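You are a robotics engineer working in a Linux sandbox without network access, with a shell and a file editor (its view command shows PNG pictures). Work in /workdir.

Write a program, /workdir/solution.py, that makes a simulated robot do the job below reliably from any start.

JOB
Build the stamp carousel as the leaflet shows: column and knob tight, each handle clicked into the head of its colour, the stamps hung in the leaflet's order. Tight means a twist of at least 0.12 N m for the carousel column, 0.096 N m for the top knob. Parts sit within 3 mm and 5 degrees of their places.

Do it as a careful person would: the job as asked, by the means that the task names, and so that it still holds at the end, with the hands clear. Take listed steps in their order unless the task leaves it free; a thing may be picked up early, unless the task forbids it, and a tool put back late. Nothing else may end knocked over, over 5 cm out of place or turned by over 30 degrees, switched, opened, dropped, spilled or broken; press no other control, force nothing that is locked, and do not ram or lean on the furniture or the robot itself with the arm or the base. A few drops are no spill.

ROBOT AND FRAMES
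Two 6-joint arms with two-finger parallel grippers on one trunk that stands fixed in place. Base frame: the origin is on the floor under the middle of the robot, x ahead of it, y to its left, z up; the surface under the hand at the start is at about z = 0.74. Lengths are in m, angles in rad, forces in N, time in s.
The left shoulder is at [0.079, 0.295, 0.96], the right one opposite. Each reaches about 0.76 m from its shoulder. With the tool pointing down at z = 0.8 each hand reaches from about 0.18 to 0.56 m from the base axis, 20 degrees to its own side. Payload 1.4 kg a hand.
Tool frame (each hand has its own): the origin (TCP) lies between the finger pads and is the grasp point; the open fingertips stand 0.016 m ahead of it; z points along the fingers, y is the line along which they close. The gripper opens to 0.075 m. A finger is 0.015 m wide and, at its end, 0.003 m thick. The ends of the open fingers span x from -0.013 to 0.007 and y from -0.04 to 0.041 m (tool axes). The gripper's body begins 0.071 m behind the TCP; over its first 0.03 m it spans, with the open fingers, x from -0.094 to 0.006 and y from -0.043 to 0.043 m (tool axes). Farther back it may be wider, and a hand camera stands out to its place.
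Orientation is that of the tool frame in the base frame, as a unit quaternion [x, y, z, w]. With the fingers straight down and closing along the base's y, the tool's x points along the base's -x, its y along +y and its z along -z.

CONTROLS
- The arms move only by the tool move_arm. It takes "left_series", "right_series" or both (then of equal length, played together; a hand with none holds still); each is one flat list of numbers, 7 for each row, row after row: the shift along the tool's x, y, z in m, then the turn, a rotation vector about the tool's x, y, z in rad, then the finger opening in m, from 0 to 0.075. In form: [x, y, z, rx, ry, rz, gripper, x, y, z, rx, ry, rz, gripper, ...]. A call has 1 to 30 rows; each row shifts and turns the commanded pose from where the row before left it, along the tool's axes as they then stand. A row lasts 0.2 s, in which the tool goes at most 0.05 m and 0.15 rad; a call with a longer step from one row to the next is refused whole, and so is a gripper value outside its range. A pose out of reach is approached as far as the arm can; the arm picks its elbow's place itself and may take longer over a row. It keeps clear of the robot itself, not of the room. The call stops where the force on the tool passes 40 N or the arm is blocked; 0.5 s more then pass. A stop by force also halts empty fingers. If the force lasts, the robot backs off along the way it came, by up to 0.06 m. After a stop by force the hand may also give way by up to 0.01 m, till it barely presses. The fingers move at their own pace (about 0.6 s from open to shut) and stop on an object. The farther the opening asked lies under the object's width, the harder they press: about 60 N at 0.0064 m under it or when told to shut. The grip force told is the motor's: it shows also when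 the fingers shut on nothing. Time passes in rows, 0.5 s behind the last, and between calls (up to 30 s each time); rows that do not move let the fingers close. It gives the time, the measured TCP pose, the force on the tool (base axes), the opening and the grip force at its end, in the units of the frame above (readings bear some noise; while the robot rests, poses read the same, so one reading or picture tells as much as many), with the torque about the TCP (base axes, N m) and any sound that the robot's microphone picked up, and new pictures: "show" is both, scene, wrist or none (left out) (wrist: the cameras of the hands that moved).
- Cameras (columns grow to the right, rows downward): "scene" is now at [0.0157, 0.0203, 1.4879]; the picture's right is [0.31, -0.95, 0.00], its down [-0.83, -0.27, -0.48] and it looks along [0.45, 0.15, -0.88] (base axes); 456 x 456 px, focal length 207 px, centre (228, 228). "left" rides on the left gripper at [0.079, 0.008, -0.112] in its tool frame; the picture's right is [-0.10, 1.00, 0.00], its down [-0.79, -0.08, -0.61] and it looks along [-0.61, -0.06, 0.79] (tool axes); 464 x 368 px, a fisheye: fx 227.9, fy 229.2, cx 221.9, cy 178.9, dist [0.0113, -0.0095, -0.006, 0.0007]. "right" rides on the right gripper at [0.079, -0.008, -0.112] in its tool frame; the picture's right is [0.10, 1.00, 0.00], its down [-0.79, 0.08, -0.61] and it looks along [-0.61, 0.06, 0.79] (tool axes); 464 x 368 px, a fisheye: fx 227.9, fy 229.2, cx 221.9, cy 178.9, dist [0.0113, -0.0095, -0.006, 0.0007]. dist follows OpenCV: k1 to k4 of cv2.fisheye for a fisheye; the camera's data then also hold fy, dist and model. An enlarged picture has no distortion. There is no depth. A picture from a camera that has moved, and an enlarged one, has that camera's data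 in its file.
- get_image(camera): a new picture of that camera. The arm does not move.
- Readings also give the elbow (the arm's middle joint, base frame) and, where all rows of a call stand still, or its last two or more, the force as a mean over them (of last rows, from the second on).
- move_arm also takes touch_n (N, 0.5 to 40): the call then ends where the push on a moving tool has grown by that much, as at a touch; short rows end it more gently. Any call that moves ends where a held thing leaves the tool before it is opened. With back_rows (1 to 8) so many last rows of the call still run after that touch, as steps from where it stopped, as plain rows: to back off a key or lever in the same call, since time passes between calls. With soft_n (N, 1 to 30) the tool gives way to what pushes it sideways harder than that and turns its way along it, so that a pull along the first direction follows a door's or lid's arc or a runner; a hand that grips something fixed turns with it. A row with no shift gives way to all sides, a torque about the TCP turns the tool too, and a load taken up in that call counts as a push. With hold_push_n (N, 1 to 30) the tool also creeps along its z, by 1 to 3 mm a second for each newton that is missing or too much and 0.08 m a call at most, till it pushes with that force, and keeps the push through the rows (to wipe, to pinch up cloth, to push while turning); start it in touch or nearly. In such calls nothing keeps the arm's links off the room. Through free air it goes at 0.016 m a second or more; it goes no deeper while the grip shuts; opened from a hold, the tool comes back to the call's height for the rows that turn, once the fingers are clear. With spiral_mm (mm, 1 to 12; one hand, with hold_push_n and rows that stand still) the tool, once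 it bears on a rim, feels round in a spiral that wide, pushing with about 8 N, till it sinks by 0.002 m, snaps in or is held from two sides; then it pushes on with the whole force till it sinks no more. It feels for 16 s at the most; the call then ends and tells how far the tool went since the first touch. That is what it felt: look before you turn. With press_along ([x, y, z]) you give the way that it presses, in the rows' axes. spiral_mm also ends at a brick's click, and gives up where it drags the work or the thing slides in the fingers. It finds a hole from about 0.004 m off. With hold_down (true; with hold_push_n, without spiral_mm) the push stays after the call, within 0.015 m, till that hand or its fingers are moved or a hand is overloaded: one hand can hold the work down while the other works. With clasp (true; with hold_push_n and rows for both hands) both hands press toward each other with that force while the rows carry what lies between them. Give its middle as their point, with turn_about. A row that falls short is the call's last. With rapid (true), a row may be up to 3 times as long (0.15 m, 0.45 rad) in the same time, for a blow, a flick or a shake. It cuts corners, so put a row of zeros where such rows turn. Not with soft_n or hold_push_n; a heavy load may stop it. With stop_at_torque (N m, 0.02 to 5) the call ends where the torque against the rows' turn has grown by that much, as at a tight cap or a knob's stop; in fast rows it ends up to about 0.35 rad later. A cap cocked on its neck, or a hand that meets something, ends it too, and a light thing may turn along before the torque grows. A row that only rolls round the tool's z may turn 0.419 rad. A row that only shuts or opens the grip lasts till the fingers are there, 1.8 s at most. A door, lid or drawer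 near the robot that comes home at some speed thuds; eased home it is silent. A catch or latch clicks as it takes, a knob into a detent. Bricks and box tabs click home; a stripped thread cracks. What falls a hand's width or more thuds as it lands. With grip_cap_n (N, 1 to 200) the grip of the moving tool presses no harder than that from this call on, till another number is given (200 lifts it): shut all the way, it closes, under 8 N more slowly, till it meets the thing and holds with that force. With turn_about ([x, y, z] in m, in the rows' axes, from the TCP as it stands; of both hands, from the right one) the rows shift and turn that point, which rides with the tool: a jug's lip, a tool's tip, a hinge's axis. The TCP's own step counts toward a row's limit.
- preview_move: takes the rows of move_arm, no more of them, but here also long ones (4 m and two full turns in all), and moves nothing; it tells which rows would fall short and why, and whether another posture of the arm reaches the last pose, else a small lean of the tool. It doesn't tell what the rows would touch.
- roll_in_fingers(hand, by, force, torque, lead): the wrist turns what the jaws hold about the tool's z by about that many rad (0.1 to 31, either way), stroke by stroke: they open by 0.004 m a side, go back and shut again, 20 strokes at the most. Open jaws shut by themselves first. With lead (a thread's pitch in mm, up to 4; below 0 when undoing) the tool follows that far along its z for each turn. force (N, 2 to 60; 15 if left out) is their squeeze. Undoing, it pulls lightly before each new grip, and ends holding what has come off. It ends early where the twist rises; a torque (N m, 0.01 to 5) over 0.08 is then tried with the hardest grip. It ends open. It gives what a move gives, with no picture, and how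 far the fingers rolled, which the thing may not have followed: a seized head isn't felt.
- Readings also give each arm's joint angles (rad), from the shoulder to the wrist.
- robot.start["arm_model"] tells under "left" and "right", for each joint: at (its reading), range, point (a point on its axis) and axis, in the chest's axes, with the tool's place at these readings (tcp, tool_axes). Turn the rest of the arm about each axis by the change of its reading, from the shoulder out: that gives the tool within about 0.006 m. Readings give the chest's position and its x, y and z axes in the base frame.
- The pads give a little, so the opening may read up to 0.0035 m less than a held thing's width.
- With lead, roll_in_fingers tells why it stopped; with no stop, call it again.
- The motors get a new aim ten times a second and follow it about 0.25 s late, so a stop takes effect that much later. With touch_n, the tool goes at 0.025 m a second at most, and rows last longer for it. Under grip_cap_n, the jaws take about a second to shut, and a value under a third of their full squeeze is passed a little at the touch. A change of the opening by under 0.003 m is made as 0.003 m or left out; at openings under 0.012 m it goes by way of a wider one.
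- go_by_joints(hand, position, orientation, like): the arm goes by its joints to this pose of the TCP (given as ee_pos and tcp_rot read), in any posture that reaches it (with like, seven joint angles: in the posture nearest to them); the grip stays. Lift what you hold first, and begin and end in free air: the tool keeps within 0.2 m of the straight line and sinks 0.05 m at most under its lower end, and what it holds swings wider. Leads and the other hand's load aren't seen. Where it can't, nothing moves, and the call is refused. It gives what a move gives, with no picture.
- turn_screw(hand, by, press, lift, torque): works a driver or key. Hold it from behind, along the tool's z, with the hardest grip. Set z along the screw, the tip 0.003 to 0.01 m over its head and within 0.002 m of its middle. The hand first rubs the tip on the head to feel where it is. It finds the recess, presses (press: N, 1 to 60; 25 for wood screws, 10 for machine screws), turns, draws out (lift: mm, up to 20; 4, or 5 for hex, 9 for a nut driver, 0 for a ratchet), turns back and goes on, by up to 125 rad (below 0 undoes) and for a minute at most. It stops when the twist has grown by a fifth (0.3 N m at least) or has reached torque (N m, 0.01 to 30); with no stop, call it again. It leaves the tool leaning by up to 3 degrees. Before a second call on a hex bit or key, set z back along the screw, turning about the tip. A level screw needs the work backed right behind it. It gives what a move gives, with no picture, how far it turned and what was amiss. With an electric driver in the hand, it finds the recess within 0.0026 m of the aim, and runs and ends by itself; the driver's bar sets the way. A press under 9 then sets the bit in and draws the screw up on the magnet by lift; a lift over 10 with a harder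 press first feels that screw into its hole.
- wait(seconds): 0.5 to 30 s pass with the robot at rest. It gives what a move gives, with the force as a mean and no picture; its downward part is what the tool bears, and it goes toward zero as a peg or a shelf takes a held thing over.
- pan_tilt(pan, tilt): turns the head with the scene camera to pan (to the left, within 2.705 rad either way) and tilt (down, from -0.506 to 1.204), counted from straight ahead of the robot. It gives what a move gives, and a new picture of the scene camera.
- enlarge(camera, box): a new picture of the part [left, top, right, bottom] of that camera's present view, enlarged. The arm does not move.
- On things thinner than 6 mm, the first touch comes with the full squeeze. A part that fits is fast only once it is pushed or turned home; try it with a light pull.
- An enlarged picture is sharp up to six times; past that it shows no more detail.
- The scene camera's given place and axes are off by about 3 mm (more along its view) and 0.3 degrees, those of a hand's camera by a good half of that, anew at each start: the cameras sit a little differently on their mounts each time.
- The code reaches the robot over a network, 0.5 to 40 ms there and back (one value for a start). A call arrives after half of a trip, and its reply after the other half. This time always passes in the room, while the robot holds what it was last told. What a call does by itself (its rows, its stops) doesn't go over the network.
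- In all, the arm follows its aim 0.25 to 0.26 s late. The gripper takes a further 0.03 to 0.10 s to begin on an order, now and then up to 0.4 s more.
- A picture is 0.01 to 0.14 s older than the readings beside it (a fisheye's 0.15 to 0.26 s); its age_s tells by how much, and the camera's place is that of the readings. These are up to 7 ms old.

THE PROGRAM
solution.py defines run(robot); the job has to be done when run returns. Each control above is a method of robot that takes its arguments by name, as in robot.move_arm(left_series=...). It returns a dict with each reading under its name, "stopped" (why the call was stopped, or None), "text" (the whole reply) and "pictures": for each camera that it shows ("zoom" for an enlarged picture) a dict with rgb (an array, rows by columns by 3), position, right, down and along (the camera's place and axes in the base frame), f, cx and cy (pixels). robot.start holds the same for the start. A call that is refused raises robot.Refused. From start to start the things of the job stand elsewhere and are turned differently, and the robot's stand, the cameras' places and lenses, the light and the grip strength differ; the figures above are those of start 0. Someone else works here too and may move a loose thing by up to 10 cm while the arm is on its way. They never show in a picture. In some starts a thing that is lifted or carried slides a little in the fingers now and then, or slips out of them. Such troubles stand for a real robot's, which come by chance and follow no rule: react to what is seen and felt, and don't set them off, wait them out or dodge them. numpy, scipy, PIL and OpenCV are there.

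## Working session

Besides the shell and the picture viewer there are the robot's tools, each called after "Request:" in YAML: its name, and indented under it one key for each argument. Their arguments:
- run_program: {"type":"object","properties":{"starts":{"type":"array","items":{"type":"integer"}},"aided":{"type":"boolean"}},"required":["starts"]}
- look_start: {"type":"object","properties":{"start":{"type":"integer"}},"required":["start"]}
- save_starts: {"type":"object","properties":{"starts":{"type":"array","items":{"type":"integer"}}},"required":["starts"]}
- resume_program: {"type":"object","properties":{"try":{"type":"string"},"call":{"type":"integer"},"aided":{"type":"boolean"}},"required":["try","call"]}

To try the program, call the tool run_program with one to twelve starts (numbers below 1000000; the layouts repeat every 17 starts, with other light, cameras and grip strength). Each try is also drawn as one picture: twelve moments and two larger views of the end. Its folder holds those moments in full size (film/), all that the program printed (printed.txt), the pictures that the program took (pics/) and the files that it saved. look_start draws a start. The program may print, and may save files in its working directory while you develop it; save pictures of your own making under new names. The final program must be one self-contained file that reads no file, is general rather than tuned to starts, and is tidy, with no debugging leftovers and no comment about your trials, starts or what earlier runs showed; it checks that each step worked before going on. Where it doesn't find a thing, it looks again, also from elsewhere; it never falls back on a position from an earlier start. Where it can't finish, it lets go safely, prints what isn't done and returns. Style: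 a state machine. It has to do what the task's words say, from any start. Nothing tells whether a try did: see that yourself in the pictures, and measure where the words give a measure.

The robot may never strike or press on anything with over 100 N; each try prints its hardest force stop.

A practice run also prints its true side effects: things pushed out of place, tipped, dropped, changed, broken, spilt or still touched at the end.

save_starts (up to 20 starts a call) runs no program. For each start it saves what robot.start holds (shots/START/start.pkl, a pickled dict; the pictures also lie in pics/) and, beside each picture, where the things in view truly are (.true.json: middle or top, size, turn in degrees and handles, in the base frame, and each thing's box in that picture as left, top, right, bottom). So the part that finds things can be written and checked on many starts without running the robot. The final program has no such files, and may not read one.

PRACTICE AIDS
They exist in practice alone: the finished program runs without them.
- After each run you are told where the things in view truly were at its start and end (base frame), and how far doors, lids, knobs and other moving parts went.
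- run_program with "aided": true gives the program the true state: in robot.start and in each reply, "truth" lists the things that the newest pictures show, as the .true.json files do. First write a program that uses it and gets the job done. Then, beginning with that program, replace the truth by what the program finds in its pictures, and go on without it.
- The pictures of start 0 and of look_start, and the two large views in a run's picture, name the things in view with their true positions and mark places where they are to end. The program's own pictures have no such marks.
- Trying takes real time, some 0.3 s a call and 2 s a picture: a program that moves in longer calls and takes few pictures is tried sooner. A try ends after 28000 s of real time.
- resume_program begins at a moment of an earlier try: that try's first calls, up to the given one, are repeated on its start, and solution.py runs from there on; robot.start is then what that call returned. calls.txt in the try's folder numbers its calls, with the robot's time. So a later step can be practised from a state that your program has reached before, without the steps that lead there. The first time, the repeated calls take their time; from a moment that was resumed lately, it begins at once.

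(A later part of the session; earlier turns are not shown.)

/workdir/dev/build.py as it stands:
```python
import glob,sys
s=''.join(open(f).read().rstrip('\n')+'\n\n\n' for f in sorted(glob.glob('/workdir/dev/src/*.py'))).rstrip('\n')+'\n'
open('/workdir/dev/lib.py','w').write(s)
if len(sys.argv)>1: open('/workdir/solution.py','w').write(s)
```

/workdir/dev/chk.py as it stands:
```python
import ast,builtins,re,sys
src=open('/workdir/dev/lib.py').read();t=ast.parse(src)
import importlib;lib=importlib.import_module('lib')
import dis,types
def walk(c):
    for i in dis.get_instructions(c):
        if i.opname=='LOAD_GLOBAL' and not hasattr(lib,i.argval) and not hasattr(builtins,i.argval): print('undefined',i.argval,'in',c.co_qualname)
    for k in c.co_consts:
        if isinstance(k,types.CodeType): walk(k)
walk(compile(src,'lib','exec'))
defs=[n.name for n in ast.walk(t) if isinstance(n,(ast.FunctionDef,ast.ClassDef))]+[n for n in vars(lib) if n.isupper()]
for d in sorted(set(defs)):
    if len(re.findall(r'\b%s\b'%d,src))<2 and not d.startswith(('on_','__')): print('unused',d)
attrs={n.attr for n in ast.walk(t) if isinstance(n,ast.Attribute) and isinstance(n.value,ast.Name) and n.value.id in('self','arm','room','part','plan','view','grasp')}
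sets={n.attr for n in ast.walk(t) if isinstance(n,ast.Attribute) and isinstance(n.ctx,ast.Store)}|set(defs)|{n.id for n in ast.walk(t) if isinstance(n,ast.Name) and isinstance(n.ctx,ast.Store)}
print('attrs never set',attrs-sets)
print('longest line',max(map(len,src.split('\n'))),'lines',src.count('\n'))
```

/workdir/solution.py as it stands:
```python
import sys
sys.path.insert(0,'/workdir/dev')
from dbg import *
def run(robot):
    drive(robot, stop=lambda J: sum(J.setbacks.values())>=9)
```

Request:
run_program:
  starts: [120,121,122,123,124,125,126,128,129,130,134,135]

```text
start 120: the program ran to its end; ended at 2221 s after 1157 calls; force stops 0; side effects: none; picture: runs/070_start120/film.png
truly, at the start (base frame, m): carousel foot middle [0.51, -0.04, 0.757], turned 93.0 degrees; stamp wheel middle [0.518, 0.316, 0.752], turned 177.0 degrees; brass collar middle [0.428, 0.088, 0.745], turned 137.0 degrees; stamp head middle [0.318, -0.199, 0.752], turned 176.0 degrees; stamp head middle [0.393, -0.025, 0.752], turned -3.0 degrees; stamp head middle [0.417, -0.193, 0.752], turned -134.0 degrees; stamp head middle [0.358, -0.126, 0.752], turned -45.0 degrees; stamp head middle [0.413, -0.122, 0.752], turned 12.0 degrees; stamp head middle [0.428, -0.358, 0.752], turned 51.0 degrees; carousel column middle [0.355, 0.236, 0.751], turned -179.0 degrees; top knob middle [0.452, 0.186, 0.754], turned -18.0 degrees; stamp handle middle [0.357, -0.284, 0.752], turned -165.0 degrees; stamp handle middle [0.599, 0.133, 0.752], turned -155.0 degrees; stamp handle middle [0.515, 0.109, 0.752], turned -27.0 degrees; stamp handle middle [0.725, -0.24, 0.752], turned 107.0 degrees; stamp handle middle [0.547, -0.315, 0.752], turned -177.0 degrees
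truly, at the end (base frame, m): carousel foot middle [0.376, 0.249, 0.757], turned 61.0 degrees; stamp wheel middle [0.376, 0.249, 0.869], turned 156.0 degrees; brass collar middle [0.376, 0.249, 0.887], turned -150.0 degrees; stamp head middle [0.383, 0.191, 0.819], turned -2.0 degrees; top knob middle [0.376, 0.249, 0.907], turned -32.0 degrees; stamp handle middle [0.43, 0.226, 0.853], turned 166.0 degrees; stamp handle middle [0.424, 0.284, 0.853], turned -5.0 degrees; stamp handle middle [0.369, 0.308, 0.853], turned 110.0 degrees; stamp handle middle [0.323, 0.272, 0.853], turned 148.0 degrees; stamp handle middle [0.33, 0.214, 0.853], turned 158.0 degrees; stamp handle middle [0.383, 0.191, 0.853], turned 179.0 degrees; care tray middle [0.46, 0.57, 0.755], turned -90.0 degrees; handle block middle [0.55, -0.208, 0.748], turned -90.0 degrees
[1157] The stamp carousel is built.
calls 1157 robot 2221 s real 3037 s

start 121: the program ran to its end; ended at 2228 s after 1173 calls; force stops 0; side effects: none; picture: runs/070_start121/film.png
truly, at the start (base frame, m): carousel foot middle [0.458, 0.078, 0.757], turned -3.0 degrees; stamp wheel middle [0.541, 0.35, 0.752], turned 18.0 degrees; brass collar middle [0.531, 0.2, 0.745], turned -131.0 degrees; stamp head middle [0.332, 0.068, 0.752], turned -180.0 degrees; stamp head middle [0.369, -0.306, 0.752], turned 154.0 degrees; stamp head middle [0.425, -0.206, 0.752], turned 147.0 degrees; stamp head middle [0.441, -0.298, 0.752], turned 47.0 degrees; stamp head middle [0.402, -0.15, 0.752], turned 63.0 degrees; stamp head middle [0.525, -0.02, 0.752], turned -129.0 degrees; carousel column middle [0.629, 0.118, 0.751], turned -155.0 degrees; top knob middle [0.578, 0.147, 0.754], turned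 -72.0 degrees; stamp handle middle [0.535, -0.306, 0.752], turned -5.0 degrees; stamp handle middle [0.438, -0.091, 0.752], turned -45.0 degrees; stamp handle middle [0.616, -0.018, 0.752], turned 52.0 degrees; stamp handle middle [0.334, 0.232, 0.752], turned 64.0 degrees; stamp handle middle [0.693, -0.263, 0.752], turned 140.0 degrees
truly, at the end (base frame, m): carousel foot middle [0.385, 0.325, 0.757], turned -8.0 degrees; stamp wheel middle [0.385, 0.325, 0.869], turned 19.0 degrees; brass collar middle [0.385, 0.325, 0.887], turned -61.0 degrees; stamp head middle [0.329, 0.307, 0.819], turned 175.0 degrees; stamp head middle [0.374, 0.268, 0.819], turned 171.0 degrees; stamp head middle [0.429, 0.287, 0.819], turned -100.0 degrees; top knob middle [0.385, 0.325, 0.907], turned -64.0 degrees; stamp handle middle [0.44, 0.344, 0.853], turned -32.0 degrees; stamp handle middle [0.397, 0.382, 0.853], turned -101.0 degrees; stamp handle middle [0.341, 0.364, 0.853], turned -53.0 degrees; stamp handle middle [0.329, 0.307, 0.853], turned -87.0 degrees; stamp handle middle [0.374, 0.268, 0.853], turned -131.0 degrees; stamp handle middle [0.429, 0.287, 0.853], turned -96.0 degrees; care tray middle [0.46, 0.62, 0.755], turned -90.0 degrees
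[133] Setback: the hand is held off the column
[1173] The stamp carousel is built.
calls 1173 robot 2227 s real 3119 s

start 122: the program ran to its end; ended at 2166 s after 1148 calls; force stops 0; side effects: none; picture: runs/070_start122/film.png
truly, at the start (base frame, m): carousel foot middle [0.56, 0.157, 0.757], turned 130.0 degrees; stamp wheel middle [0.5, 0.452, 0.752], turned -113.0 degrees; brass collar middle [0.524, 0.293, 0.745], turned 112.0 degrees; stamp head middle [0.353, 0.045, 0.752], turned 151.0 degrees; stamp head middle [0.453, -0.115, 0.752], turned 91.0 degrees; stamp head middle [0.414, -0.044, 0.752], turned 169.0 degrees; stamp head middle [0.693, -0.081, 0.752], turned 49.0 degrees; stamp head middle [0.335, -0.048, 0.752], turned 5.0 degrees; stamp head middle [0.339, -0.209, 0.752], turned 106.0 degrees; carousel column middle [0.355, 0.197, 0.751], turned -180.0 degrees; top knob middle [0.408, 0.108, 0.754], turned 54.0 degrees; stamp handle middle [0.51, -0.184, 0.752], turned -123.0 degrees; stamp handle middle [0.438, -0.221, 0.752], turned -118.0 degrees; stamp handle middle [0.413, 0.05, 0.752], turned -73.0 degrees; stamp handle middle [0.705, -0.152, 0.752], turned 134.0 degrees; stamp handle middle [0.385, -0.125, 0.752], turned -97.0 degrees
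truly, at the end (base frame, m): carousel foot middle [0.457, 0.291, 0.757], turned 117.0 degrees; stamp wheel middle [0.457, 0.29, 0.869], turned 169.0 degrees; brass collar middle [0.457, 0.29, 0.887], turned 42.0 degrees; stamp head middle [0.4, 0.302, 0.819], turned 82.0 degrees; stamp head middle [0.418, 0.246, 0.819], turned 86.0 degrees; stamp head middle [0.476, 0.234, 0.819], turned -166.0 degrees; carousel column middle [0.457, 0.291, 0.833], turned 139.0 degrees; top knob middle [0.457, 0.291, 0.907], turned -176.0 degrees; stamp handle middle [0.515, 0.28, 0.853], turned -21.0 degrees; stamp handle middle [0.494, 0.334, 0.853], turned -71.0 degrees; stamp handle middle [0.438, 0.347, 0.853], turned 152.0 degrees; stamp handle middle [0.4, 0.302, 0.853], turned -143.0 degrees; stamp handle middle [0.418, 0.246, 0.853], turned 139.0 degrees; stamp handle middle [0.476, 0.234, 0.853], turned 155.0 degrees; care tray middle [0.46, 0.72, 0.755], turned -90.0 degrees
[274] Setback: the wheel is not where it was
[1148] The stamp carousel is built.
calls 1148 robot 2166 s real 2945 s

start 123: the program ran to its end; ended at 2015 s after 1018 calls; force stops 0; side effects: none; picture: runs/070_start123/film.png
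truly, at the start (base frame, m): carousel foot middle [0.387, 0.126, 0.757], turned -2.0 degrees; stamp wheel middle [0.299, 0.315, 0.752], turned 163.0 degrees; brass collar middle [0.258, 0.153, 0.745], turned 158.0 degrees; stamp head middle [0.671, -0.225, 0.752], turned 176.0 degrees; stamp head middle [0.35, -0.127, 0.752], turned 40.0 degrees; stamp head middle [0.426, -0.242, 0.752], turned 107.0 degrees; stamp head middle [0.478, 0.027, 0.752], turned -60.0 degrees; stamp head middle [0.212, 0.028, 0.752], turned -135.0 degrees; stamp head middle [0.274, -0.081, 0.752], turned 103.0 degrees; carousel column middle [0.453, 0.272, 0.751], turned -21.0 degrees; top knob middle [0.244, 0.1, 0.754], turned -51.0 degrees; stamp handle middle [0.275, 0.003, 0.752], turned -171.0 degrees; stamp handle middle [0.268, -0.212, 0.752], turned -129.0 degrees; stamp handle middle [0.332, 0.025, 0.752], turned 174.0 degrees; stamp handle middle [0.397, 0.025, 0.752], turned 149.0 degrees; stamp handle middle [0.493, -0.248, 0.752], turned -80.0 degrees
truly, at the end (base frame, m): carousel foot middle [0.389, 0.192, 0.757], turned -4.0 degrees; stamp wheel middle [0.389, 0.192, 0.869], turned 101.0 degrees; brass collar middle [0.39, 0.192, 0.887], turned -150.0 degrees; stamp head middle [0.334, 0.211, 0.819], turned -27.0 degrees; stamp head middle [0.4, 0.136, 0.819], turned 115.0 degrees; top knob middle [0.389, 0.192, 0.907], turned 100.0 degrees; stamp handle middle [0.444, 0.171, 0.853], turned 134.0 degrees; stamp handle middle [0.433, 0.229, 0.853], turned -26.0 degrees; stamp handle middle [0.379, 0.249, 0.853], turned -89.0 degrees; stamp handle middle [0.334, 0.211, 0.853], turned -162.0 degrees; stamp handle middle [0.345, 0.153, 0.853], turned -110.0 degrees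; stamp handle middle [0.4, 0.136, 0.853], turned 127.0 degrees; care tray middle [0.36, 0.67, 0.755], turned -90.0 degrees; handle block middle [0.45, -0.11, 0.748], turned -90.0 degrees
[1018] The stamp carousel is built.
calls 1018 robot 2015 s real 2887 s

start 124: the program ran to its end; ended at 2064 s after 1067 calls; force stops 0; side effects: none; picture: runs/070_start124/film.png
truly, at the start (base frame, m): carousel foot middle [0.43, 0.06, 0.757], turned -90.0 degrees; stamp wheel middle [0.499, 0.358, 0.752], turned 92.0 degrees; brass collar middle [0.489, -0.031, 0.745], turned 43.0 degrees; stamp head middle [0.275, -0.259, 0.752], turned 141.0 degrees; stamp head middle [0.398, -0.137, 0.752], turned 76.0 degrees; stamp head middle [0.341, 0.028, 0.752], turned -116.0 degrees; stamp head middle [0.394, -0.283, 0.752], turned 13.0 degrees; stamp head middle [0.399, -0.048, 0.752], turned 156.0 degrees; stamp head middle [0.34, -0.17, 0.752], turned -71.0 degrees; carousel column middle [0.34, 0.243, 0.751], turned -170.0 degrees; top knob middle [0.535, 0.038, 0.754], turned 142.0 degrees; stamp handle middle [0.273, 0.115, 0.752], turned 165.0 degrees; stamp handle middle [0.55, 0.181, 0.752], turned -38.0 degrees; stamp handle middle [0.471, 0.206, 0.752], turned -86.0 degrees; stamp handle middle [0.55, -0.039, 0.752], turned 176.0 degrees; stamp handle middle [0.702, -0.242, 0.752], turned 119.0 degrees
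truly, at the end (base frame, m): carousel foot middle [0.354, 0.307, 0.757], turned -100.0 degrees; stamp wheel middle [0.353, 0.307, 0.869], turned 150.0 degrees; brass collar middle [0.354, 0.307, 0.887], turned 84.0 degrees; stamp head middle [0.302, 0.277, 0.819], turned 131.0 degrees; stamp head middle [0.403, 0.279, 0.819], turned -11.0 degrees; top knob middle [0.354, 0.307, 0.907], turned -111.0 degrees; stamp handle middle [0.404, 0.337, 0.853], turned 101.0 degrees; stamp handle middle [0.352, 0.365, 0.853], turned -118.0 degrees; stamp handle middle [0.303, 0.336, 0.853], turned -116.0 degrees; stamp handle middle [0.302, 0.277, 0.853], turned -13.0 degrees; stamp handle middle [0.354, 0.249, 0.853], turned 88.0 degrees; stamp handle middle [0.403, 0.279, 0.853], turned -154.0 degrees; care tray middle [0.41, 0.62, 0.755], turned -90.0 degrees; handle block middle [0.5, -0.16, 0.748], turned -90.0 degrees
[1067] The stamp carousel is built.
calls 1067 robot 2064 s real 2929 s

start 125: the program ran to its end; ended at 2039 s after 1092 calls; force stops 0; side effects: none; picture: runs/070_start125/film.png
truly, at the start (base frame, m): carousel foot middle [0.527, 0.201, 0.757], turned -79.0 degrees; stamp wheel middle [0.398, 0.403, 0.752], turned -144.0 degrees; brass collar middle [0.469, 0.018, 0.745], turned 163.0 degrees; stamp head middle [0.318, -0.091, 0.752], turned 168.0 degrees; stamp head middle [0.369, -0.183, 0.752], turned -163.0 degrees; stamp head middle [0.412, 0.251, 0.752], turned 98.0 degrees; stamp head middle [0.614, -0.188, 0.752], turned 108.0 degrees; stamp head middle [0.375, -0.068, 0.752], turned 123.0 degrees; stamp head middle [0.445, 0.076, 0.752], turned 151.0 degrees; carousel column middle [0.323, 0.113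, 0.751], turned -176.0 degrees; top knob middle [0.549, 0.367, 0.754], turned 134.0 degrees; stamp handle middle [0.444, -0.157, 0.752], turned -13.0 degrees; stamp handle middle [0.524, -0.187, 0.752], turned 47.0 degrees; stamp handle middle [0.592, 0.025, 0.778], turned -90.0 degrees; stamp handle middle [0.319, -0.005, 0.752], turned 124.0 degrees; stamp handle middle [0.708, -0.103, 0.752], turned -102.0 degrees
truly, at the end (base frame, m): carousel foot middle [0.398, 0.247, 0.757], turned -82.0 degrees; stamp wheel middle [0.398, 0.247, 0.869], turned -164.0 degrees; brass collar middle [0.398, 0.247, 0.887], turned -164.0 degrees; stamp head middle [0.342, 0.232, 0.819], turned 164.0 degrees; stamp head middle [0.438, 0.207, 0.819], turned 167.0 degrees; top knob middle [0.398, 0.247, 0.907], turned 103.0 degrees; stamp handle middle [0.455, 0.262, 0.853], turned -43.0 degrees; stamp handle middle [0.413, 0.303, 0.853], turned -90.0 degrees; stamp handle middle [0.357, 0.287, 0.853], turned -47.0 degrees; stamp handle middle [0.342, 0.232, 0.853], turned -154.0 degrees; stamp handle middle [0.383, 0.191, 0.853], turned -114.0 degrees; stamp handle middle [0.438, 0.207, 0.853], turned -156.0 degrees; care tray middle [0.46, 0.72, 0.755], turned -90.0 degrees
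[391] Setback: the knob is not where it was
[1092] The stamp carousel is built.
calls 1092 robot 2039 s real 2827 s

start 126: the program ran to its end; ended at 2209 s after 1178 calls; force stops 0; side effects: none; picture: runs/070_start126/film.png
truly, at the start (base frame, m): carousel foot middle [0.478, 0.188, 0.757], turned -87.0 degrees; stamp wheel middle [0.453, 0.444, 0.752], turned -84.0 degrees; brass collar middle [0.515, 0.08, 0.745], turned 138.0 degrees; stamp head middle [0.381, 0.165, 0.752], turned 2.0 degrees; stamp head middle [0.405, -0.105, 0.752], turned -45.0 degrees; stamp head middle [0.607, 0.151, 0.752], turned 61.0 degrees; stamp head middle [0.435, -0.18, 0.752], turned -169.0 degrees; stamp head middle [0.748, -0.143, 0.752], turned 12.0 degrees; stamp head middle [0.389, 0.068, 0.752], turned 139.0 degrees; carousel column middle [0.343, 0.352, 0.751], turned -20.0 degrees; top knob middle [0.327, 0.401, 0.754], turned -102.0 degrees; stamp handle middle [0.433, -0.026, 0.752], turned -56.0 degrees; stamp handle middle [0.344, -0.042, 0.752], turned -151.0 degrees; stamp handle middle [0.583, 0.067, 0.752], turned 170.0 degrees; stamp handle middle [0.545, 0.297, 0.752], turned 132.0 degrees; stamp handle middle [0.37, -0.174, 0.752], turned 46.0 degrees
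truly, at the end (base frame, m): carousel foot middle [0.432, 0.262, 0.757], turned -91.0 degrees; stamp wheel middle [0.432, 0.261, 0.869], turned -121.0 degrees; brass collar middle [0.432, 0.261, 0.887], turned 158.0 degrees; stamp head middle [0.374, 0.262, 0.819], turned -74.0 degrees; stamp head middle [0.402, 0.211, 0.819], turned 90.0 degrees; stamp head middle [0.461, 0.212, 0.819], turned 144.0 degrees; top knob middle [0.432, 0.262, 0.907], turned 149.0 degrees; stamp handle middle [0.491, 0.261, 0.853], turned -88.0 degrees; stamp handle middle [0.462, 0.312, 0.853], turned -8.0 degrees; stamp handle middle [0.404, 0.312, 0.853], turned 129.0 degrees; stamp handle middle [0.374, 0.262, 0.853], turned -103.0 degrees; stamp handle middle [0.402, 0.211, 0.853], turned -74.0 degrees; stamp handle middle [0.461, 0.212, 0.853], turned -46.0 degrees; care tray middle [0.46, 0.72, 0.755], turned -90.0 degrees
[768] Setback: the hand is held off the yellow handle
[1178] The stamp carousel is built.
calls 1178 robot 2209 s real 3051 s

start 128: the program ran to its end; ended at 1981 s after 1062 calls; force stops 0; side effects: none; picture: runs/070_start128/film.png
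truly, at the start (base frame, m): carousel foot middle [0.48, 0.16, 0.757], turned -90.0 degrees; stamp wheel middle [0.43, 0.455, 0.752], turned -109.0 degrees; brass collar middle [0.623, 0.199, 0.745], turned -78.0 degrees; stamp head middle [0.429, -0.11, 0.752], turned -50.0 degrees; stamp head middle [0.654, -0.18, 0.752], turned -69.0 degrees; stamp head middle [0.351, 0.101, 0.752], turned 79.0 degrees; stamp head middle [0.575, 0.064, 0.752], turned 114.0 degrees; stamp head middle [0.423, -0.005, 0.752], turned 177.0 degrees; stamp head middle [0.588, -0.194, 0.752], turned 22.0 degrees; carousel column middle [0.464, 0.046, 0.751], turned -99.0 degrees; top knob middle [0.514, 0.281, 0.754], turned 45.0 degrees; stamp handle middle [0.392, 0.271, 0.752], turned 133.0 degrees; stamp handle middle [0.338, -0.078, 0.752], turned -108.0 degrees; stamp handle middle [0.6, 0.136, 0.752], turned -148.0 degrees; stamp handle middle [0.352, 0.012, 0.752], turned -106.0 degrees; stamp handle middle [0.703, -0.092, 0.752], turned -11.0 degrees
truly, at the end (base frame, m): carousel foot middle [0.413, 0.269, 0.757], turned -96.0 degrees; stamp wheel middle [0.412, 0.268, 0.869], turned -142.0 degrees; brass collar middle [0.413, 0.268, 0.887], turned -88.0 degrees; stamp head middle [0.359, 0.291, 0.819], turned 131.0 degrees; stamp head middle [0.367, 0.234, 0.819], turned -106.0 degrees; stamp head middle [0.421, 0.211, 0.819], turned 94.0 degrees; top knob middle [0.413, 0.269, 0.907], turned -45.0 degrees; stamp handle middle [0.468, 0.247, 0.853], turned -161.0 degrees; stamp handle middle [0.46, 0.305, 0.853], turned -56.0 degrees; stamp handle middle [0.405, 0.328, 0.853], turned 1.0 degrees; stamp handle middle [0.359, 0.291, 0.853], turned -164.0 degrees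; stamp handle middle [0.367, 0.234, 0.853], turned -82.0 degrees; stamp handle middle [0.421, 0.211, 0.853], turned -122.0 degrees; care tray middle [0.46, 0.72, 0.755], turned -90.0 degrees
[1062] The stamp carousel is built.
calls 1062 robot 1981 s real 2742 s

start 129: the program ran to its end; ended at 2137 s after 1116 calls; force stops 0; side effects: none; picture: runs/070_start129/film.png
truly, at the start (base frame, m): carousel foot middle [0.461, 0.191, 0.757], turned 31.0 degrees; stamp wheel middle [0.455, 0.457, 0.752], turned -107.0 degrees; brass collar middle [0.283, 0.335, 0.745], turned -109.0 degrees; stamp head middle [0.336, -0.186, 0.752], turned -170.0 degrees; stamp head middle [0.409, -0.164, 0.752], turned -114.0 degrees; stamp head middle [0.515, 0.081, 0.752], turned -104.0 degrees; stamp head middle [0.381, -0.106, 0.752], turned 29.0 degrees; stamp head middle [0.412, -0.002, 0.752], turned 80.0 degrees; stamp head middle [0.408, 0.055, 0.752], turned 89.0 degrees; carousel column middle [0.467, 0.313, 0.751], turned -41.0 degrees; top knob middle [0.333, 0.299, 0.754], turned -168.0 degrees; stamp handle middle [0.256, 0.162, 0.748], turned -142.0 degrees; stamp handle middle [0.636, -0.215, 0.752], turned -164.0 degrees; stamp handle middle [0.695, -0.094, 0.752], turned -89.0 degrees; stamp handle middle [0.335, 0.16, 0.752], turned 126.0 degrees; stamp handle middle [0.339, -0.009, 0.752], turned -103.0 degrees
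truly, at the end (base frame, m): carousel foot middle [0.436, 0.284, 0.757], turned 29.0 degrees; stamp wheel middle [0.436, 0.283, 0.869], turned -136.0 degrees; brass collar middle [0.436, 0.283, 0.887], turned -82.0 degrees; stamp head middle [0.38, 0.3, 0.819], turned 84.0 degrees; stamp head middle [0.394, 0.242, 0.819], turned 144.0 degrees; stamp head middle [0.45, 0.227, 0.819], turned 103.0 degrees; top knob middle [0.436, 0.284, 0.907], turned -85.0 degrees; stamp handle middle [0.492, 0.267, 0.853], turned 163.0 degrees; stamp handle middle [0.479, 0.324, 0.853], turned -120.0 degrees; stamp handle middle [0.422, 0.34, 0.853], turned -24.0 degrees; stamp handle middle [0.38, 0.3, 0.853], turned 151.0 degrees; stamp handle middle [0.394, 0.242, 0.853], turned -35.0 degrees; stamp handle middle [0.45, 0.227, 0.853], turned -76.0 degrees; care tray middle [0.41, 0.72, 0.755], turned -90.0 degrees
[1116] The stamp carousel is built.
calls 1116 robot 2137 s real 2979 s

start 130: the program ran to its end; ended at 1812 s after 949 calls; force stops 0; side effects: none; picture: runs/070_start130/film.png
truly, at the start (base frame, m): carousel foot middle [0.378, 0.133, 0.757], turned -89.0 degrees; stamp wheel middle [0.361, 0.317, 0.752], turned -3.0 degrees; brass collar middle [0.221, 0.2, 0.745], turned 26.0 degrees; stamp head middle [0.351, -0.122, 0.752], turned -68.0 degrees; stamp head middle [0.387, -0.234, 0.752], turned -105.0 degrees; stamp head middle [0.497, 0.101, 0.752], turned 81.0 degrees; stamp head middle [0.266, 0.064, 0.752], turned 142.0 degrees; stamp head middle [0.256, -0.127, 0.752], turned -107.0 degrees; stamp head middle [0.276, 0.131, 0.752], turned 42.0 degrees; carousel column middle [0.504, 0.175, 0.751], turned 57.0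 degrees; top knob middle [0.242, 0.253, 0.754], turned -81.0 degrees; stamp handle middle [0.491, 0.033, 0.752], turned 41.0 degrees; stamp handle middle [0.623, -0.186, 0.752], turned -24.0 degrees; stamp handle middle [0.504, -0.24, 0.752], turned 6.0 degrees; stamp handle middle [0.388, 0.017, 0.752], turned -157.0 degrees; stamp handle middle [0.322, -0.208, 0.752], turned -139.0 degrees
truly, at the end (base frame, m): carousel foot middle [0.401, 0.175, 0.757], turned -91.0 degrees; stamp wheel middle [0.401, 0.175, 0.869], turned -35.0 degrees; brass collar middle [0.401, 0.174, 0.887], turned -28.0 degrees; stamp head middle [0.347, 0.151, 0.819], turned -35.0 degrees; stamp head middle [0.395, 0.117, 0.819], turned 35.0 degrees; top knob middle [0.401, 0.175, 0.907], turned -114.0 degrees; stamp handle middle [0.449, 0.141, 0.853], turned -73.0 degrees; stamp handle middle [0.454, 0.198, 0.853], turned 115.0 degrees; stamp handle middle [0.407, 0.233, 0.853], turned -82.0 degrees; stamp handle middle [0.354, 0.208, 0.853], turned -24.0 degrees; stamp handle middle [0.347, 0.151, 0.853], turned -52.0 degrees; stamp handle middle [0.395, 0.117, 0.853], turned -54.0 degrees; care tray middle [0.36, 0.67, 0.755], turned -90.0 degrees
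[949] The stamp carousel is built.
calls 949 robot 1812 s real 2488 s

start 134: the program ran to its end; ended at 2245 s after 1174 calls; force stops 0; side effects: none; picture: runs/070_start134/film.png
truly, at the start (base frame, m): carousel foot middle [0.442, 0.214, 0.757], turned 156.0 degrees; stamp wheel middle [0.524, 0.427, 0.752], turned -101.0 degrees; brass collar middle [0.548, 0.174, 0.745], turned 94.0 degrees; stamp head middle [0.454, -0.19, 0.752], turned -175.0 degrees; stamp head middle [0.512, 0.093, 0.752], turned 135.0 degrees; stamp head middle [0.398, -0.167, 0.752], turned 105.0 degrees; stamp head middle [0.634, 0.091, 0.752], turned -92.0 degrees; stamp head middle [0.435, -0.009, 0.752], turned -90.0 degrees; stamp head middle [0.438, -0.067, 0.752], turned -129.0 degrees; carousel column middle [0.579, 0.281, 0.751], turned 54.0 degrees; top knob middle [0.336, 0.174, 0.754], turned -95.0 degrees; stamp handle middle [0.388, 0.047, 0.752], turned -160.0 degrees; stamp handle middle [0.664, -0.189, 0.752], turned 83.0 degrees; stamp handle middle [0.596, 0.161, 0.752], turned -83.0 degrees; stamp handle middle [0.353, -0.04, 0.752], turned -147.0 degrees; stamp handle middle [0.576, 0.08, 0.752], turned -63.0 degrees
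truly, at the end (base frame, m): carousel foot middle [0.415, 0.319, 0.757], turned 153.0 degrees; stamp wheel middle [0.415, 0.319, 0.869], turned -116.0 degrees; brass collar middle [0.415, 0.319, 0.887], turned 117.0 degrees; stamp head middle [0.357, 0.315, 0.819], turned -15.0 degrees; stamp head middle [0.389, 0.267, 0.819], turned -9.0 degrees; stamp head middle [0.446, 0.271, 0.819], turned -118.0 degrees; top knob middle [0.415, 0.319, 0.907], turned -143.0 degrees; stamp handle middle [0.473, 0.323, 0.853], turned -85.0 degrees; stamp handle middle [0.44, 0.371, 0.853], turned -115.0 degrees; stamp handle middle [0.382, 0.368, 0.853], turned -142.0 degrees; stamp handle middle [0.357, 0.315, 0.853], turned -116.0 degrees; stamp handle middle [0.389, 0.267, 0.853], turned -78.0 degrees; stamp handle middle [0.446, 0.271, 0.853], turned 138.0 degrees; care tray middle [0.46, 0.72, 0.755], turned -90.0 degrees
[118] Setback: the column has slid in the fingers
[1174] The stamp carousel is built.
calls 1174 robot 2245 s real 2996 s

start 135: the program ran to its end; ended at 2282 s after 1193 calls; force stops 0; side effects: none; picture: runs/070_start135/film.png
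truly, at the start (base frame, m): carousel foot middle [0.437, 0.137, 0.757], turned -11.0 degrees; stamp wheel middle [0.497, 0.394, 0.752], turned 179.0 degrees; brass collar middle [0.356, 0.39, 0.745], turned 92.0 degrees; stamp head middle [0.27, 0.16, 0.752], turned 95.0 degrees; stamp head middle [0.594, -0.245, 0.752], turned 174.0 degrees; stamp head middle [0.364, -0.189, 0.752], turned 2.0 degrees; stamp head middle [0.567, 0.012, 0.752], turned -74.0 degrees; stamp head middle [0.287, 0.024, 0.752], turned -105.0 degrees; stamp head middle [0.395, -0.134, 0.752], turned 153.0 degrees; carousel column middle [0.327, 0.146, 0.751], turned -165.0 degrees; top knob middle [0.384, 0.311, 0.754], turned -94.0 degrees; stamp handle middle [0.54, 0.119, 0.752], turned -94.0 degrees; stamp handle middle [0.67, -0.17, 0.752], turned 93.0 degrees; stamp handle middle [0.501, -0.235, 0.752], turned 156.0 degrees; stamp handle middle [0.4, -0.058, 0.752], turned -99.0 degrees; stamp handle middle [0.309, -0.037, 0.752], turned -155.0 degrees
truly, at the end (base frame, m): carousel foot middle [0.424, 0.257, 0.757], turned -11.0 degrees; stamp wheel middle [0.423, 0.257, 0.869], turned 162.0 degrees; brass collar middle [0.423, 0.257, 0.887], turned 131.0 degrees; stamp head middle [0.369, 0.275, 0.819], turned -24.0 degrees; stamp head middle [0.38, 0.218, 0.819], turned -24.0 degrees; stamp head middle [0.436, 0.199, 0.819], turned 154.0 degrees; top knob middle [0.424, 0.257, 0.907], turned -99.0 degrees; stamp handle middle [0.478, 0.238, 0.853], turned -19.0 degrees; stamp handle middle [0.467, 0.295, 0.853], turned -117.0 degrees; stamp handle middle [0.411, 0.313, 0.853], turned -139.0 degrees; stamp handle middle [0.369, 0.275, 0.853], turned -164.0 degrees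; stamp handle middle [0.38, 0.218, 0.853], turned 136.0 degrees; stamp handle middle [0.436, 0.199, 0.853], turned -154.0 degrees; care tray middle [0.41, 0.67, 0.755], turned -90.0 degrees
[300] Setback: the left arm stopped: stopped in row 6 (left hand): the held thing left the tool; the commanded pose is now the measured one
[1193] The stamp carousel is built.
calls 1193 robot 2282 s real 3169 s
```

```bash
cd /workdir/dev && python3 build.py x && python3 chk.py; cp /workdir/solution.py /workdir/tmp/solution_v2.py; wc /workdir/solution.py; grep -n -i -E "shallow|open\(|pickle|truth|debug|start [0-9]|trial|earlier run" /workdir/solution.py | head -20
```

```text
attrs never set set()
longest line 146 lines 2331
  2331  15819 121298 /workdir/solution.py
```

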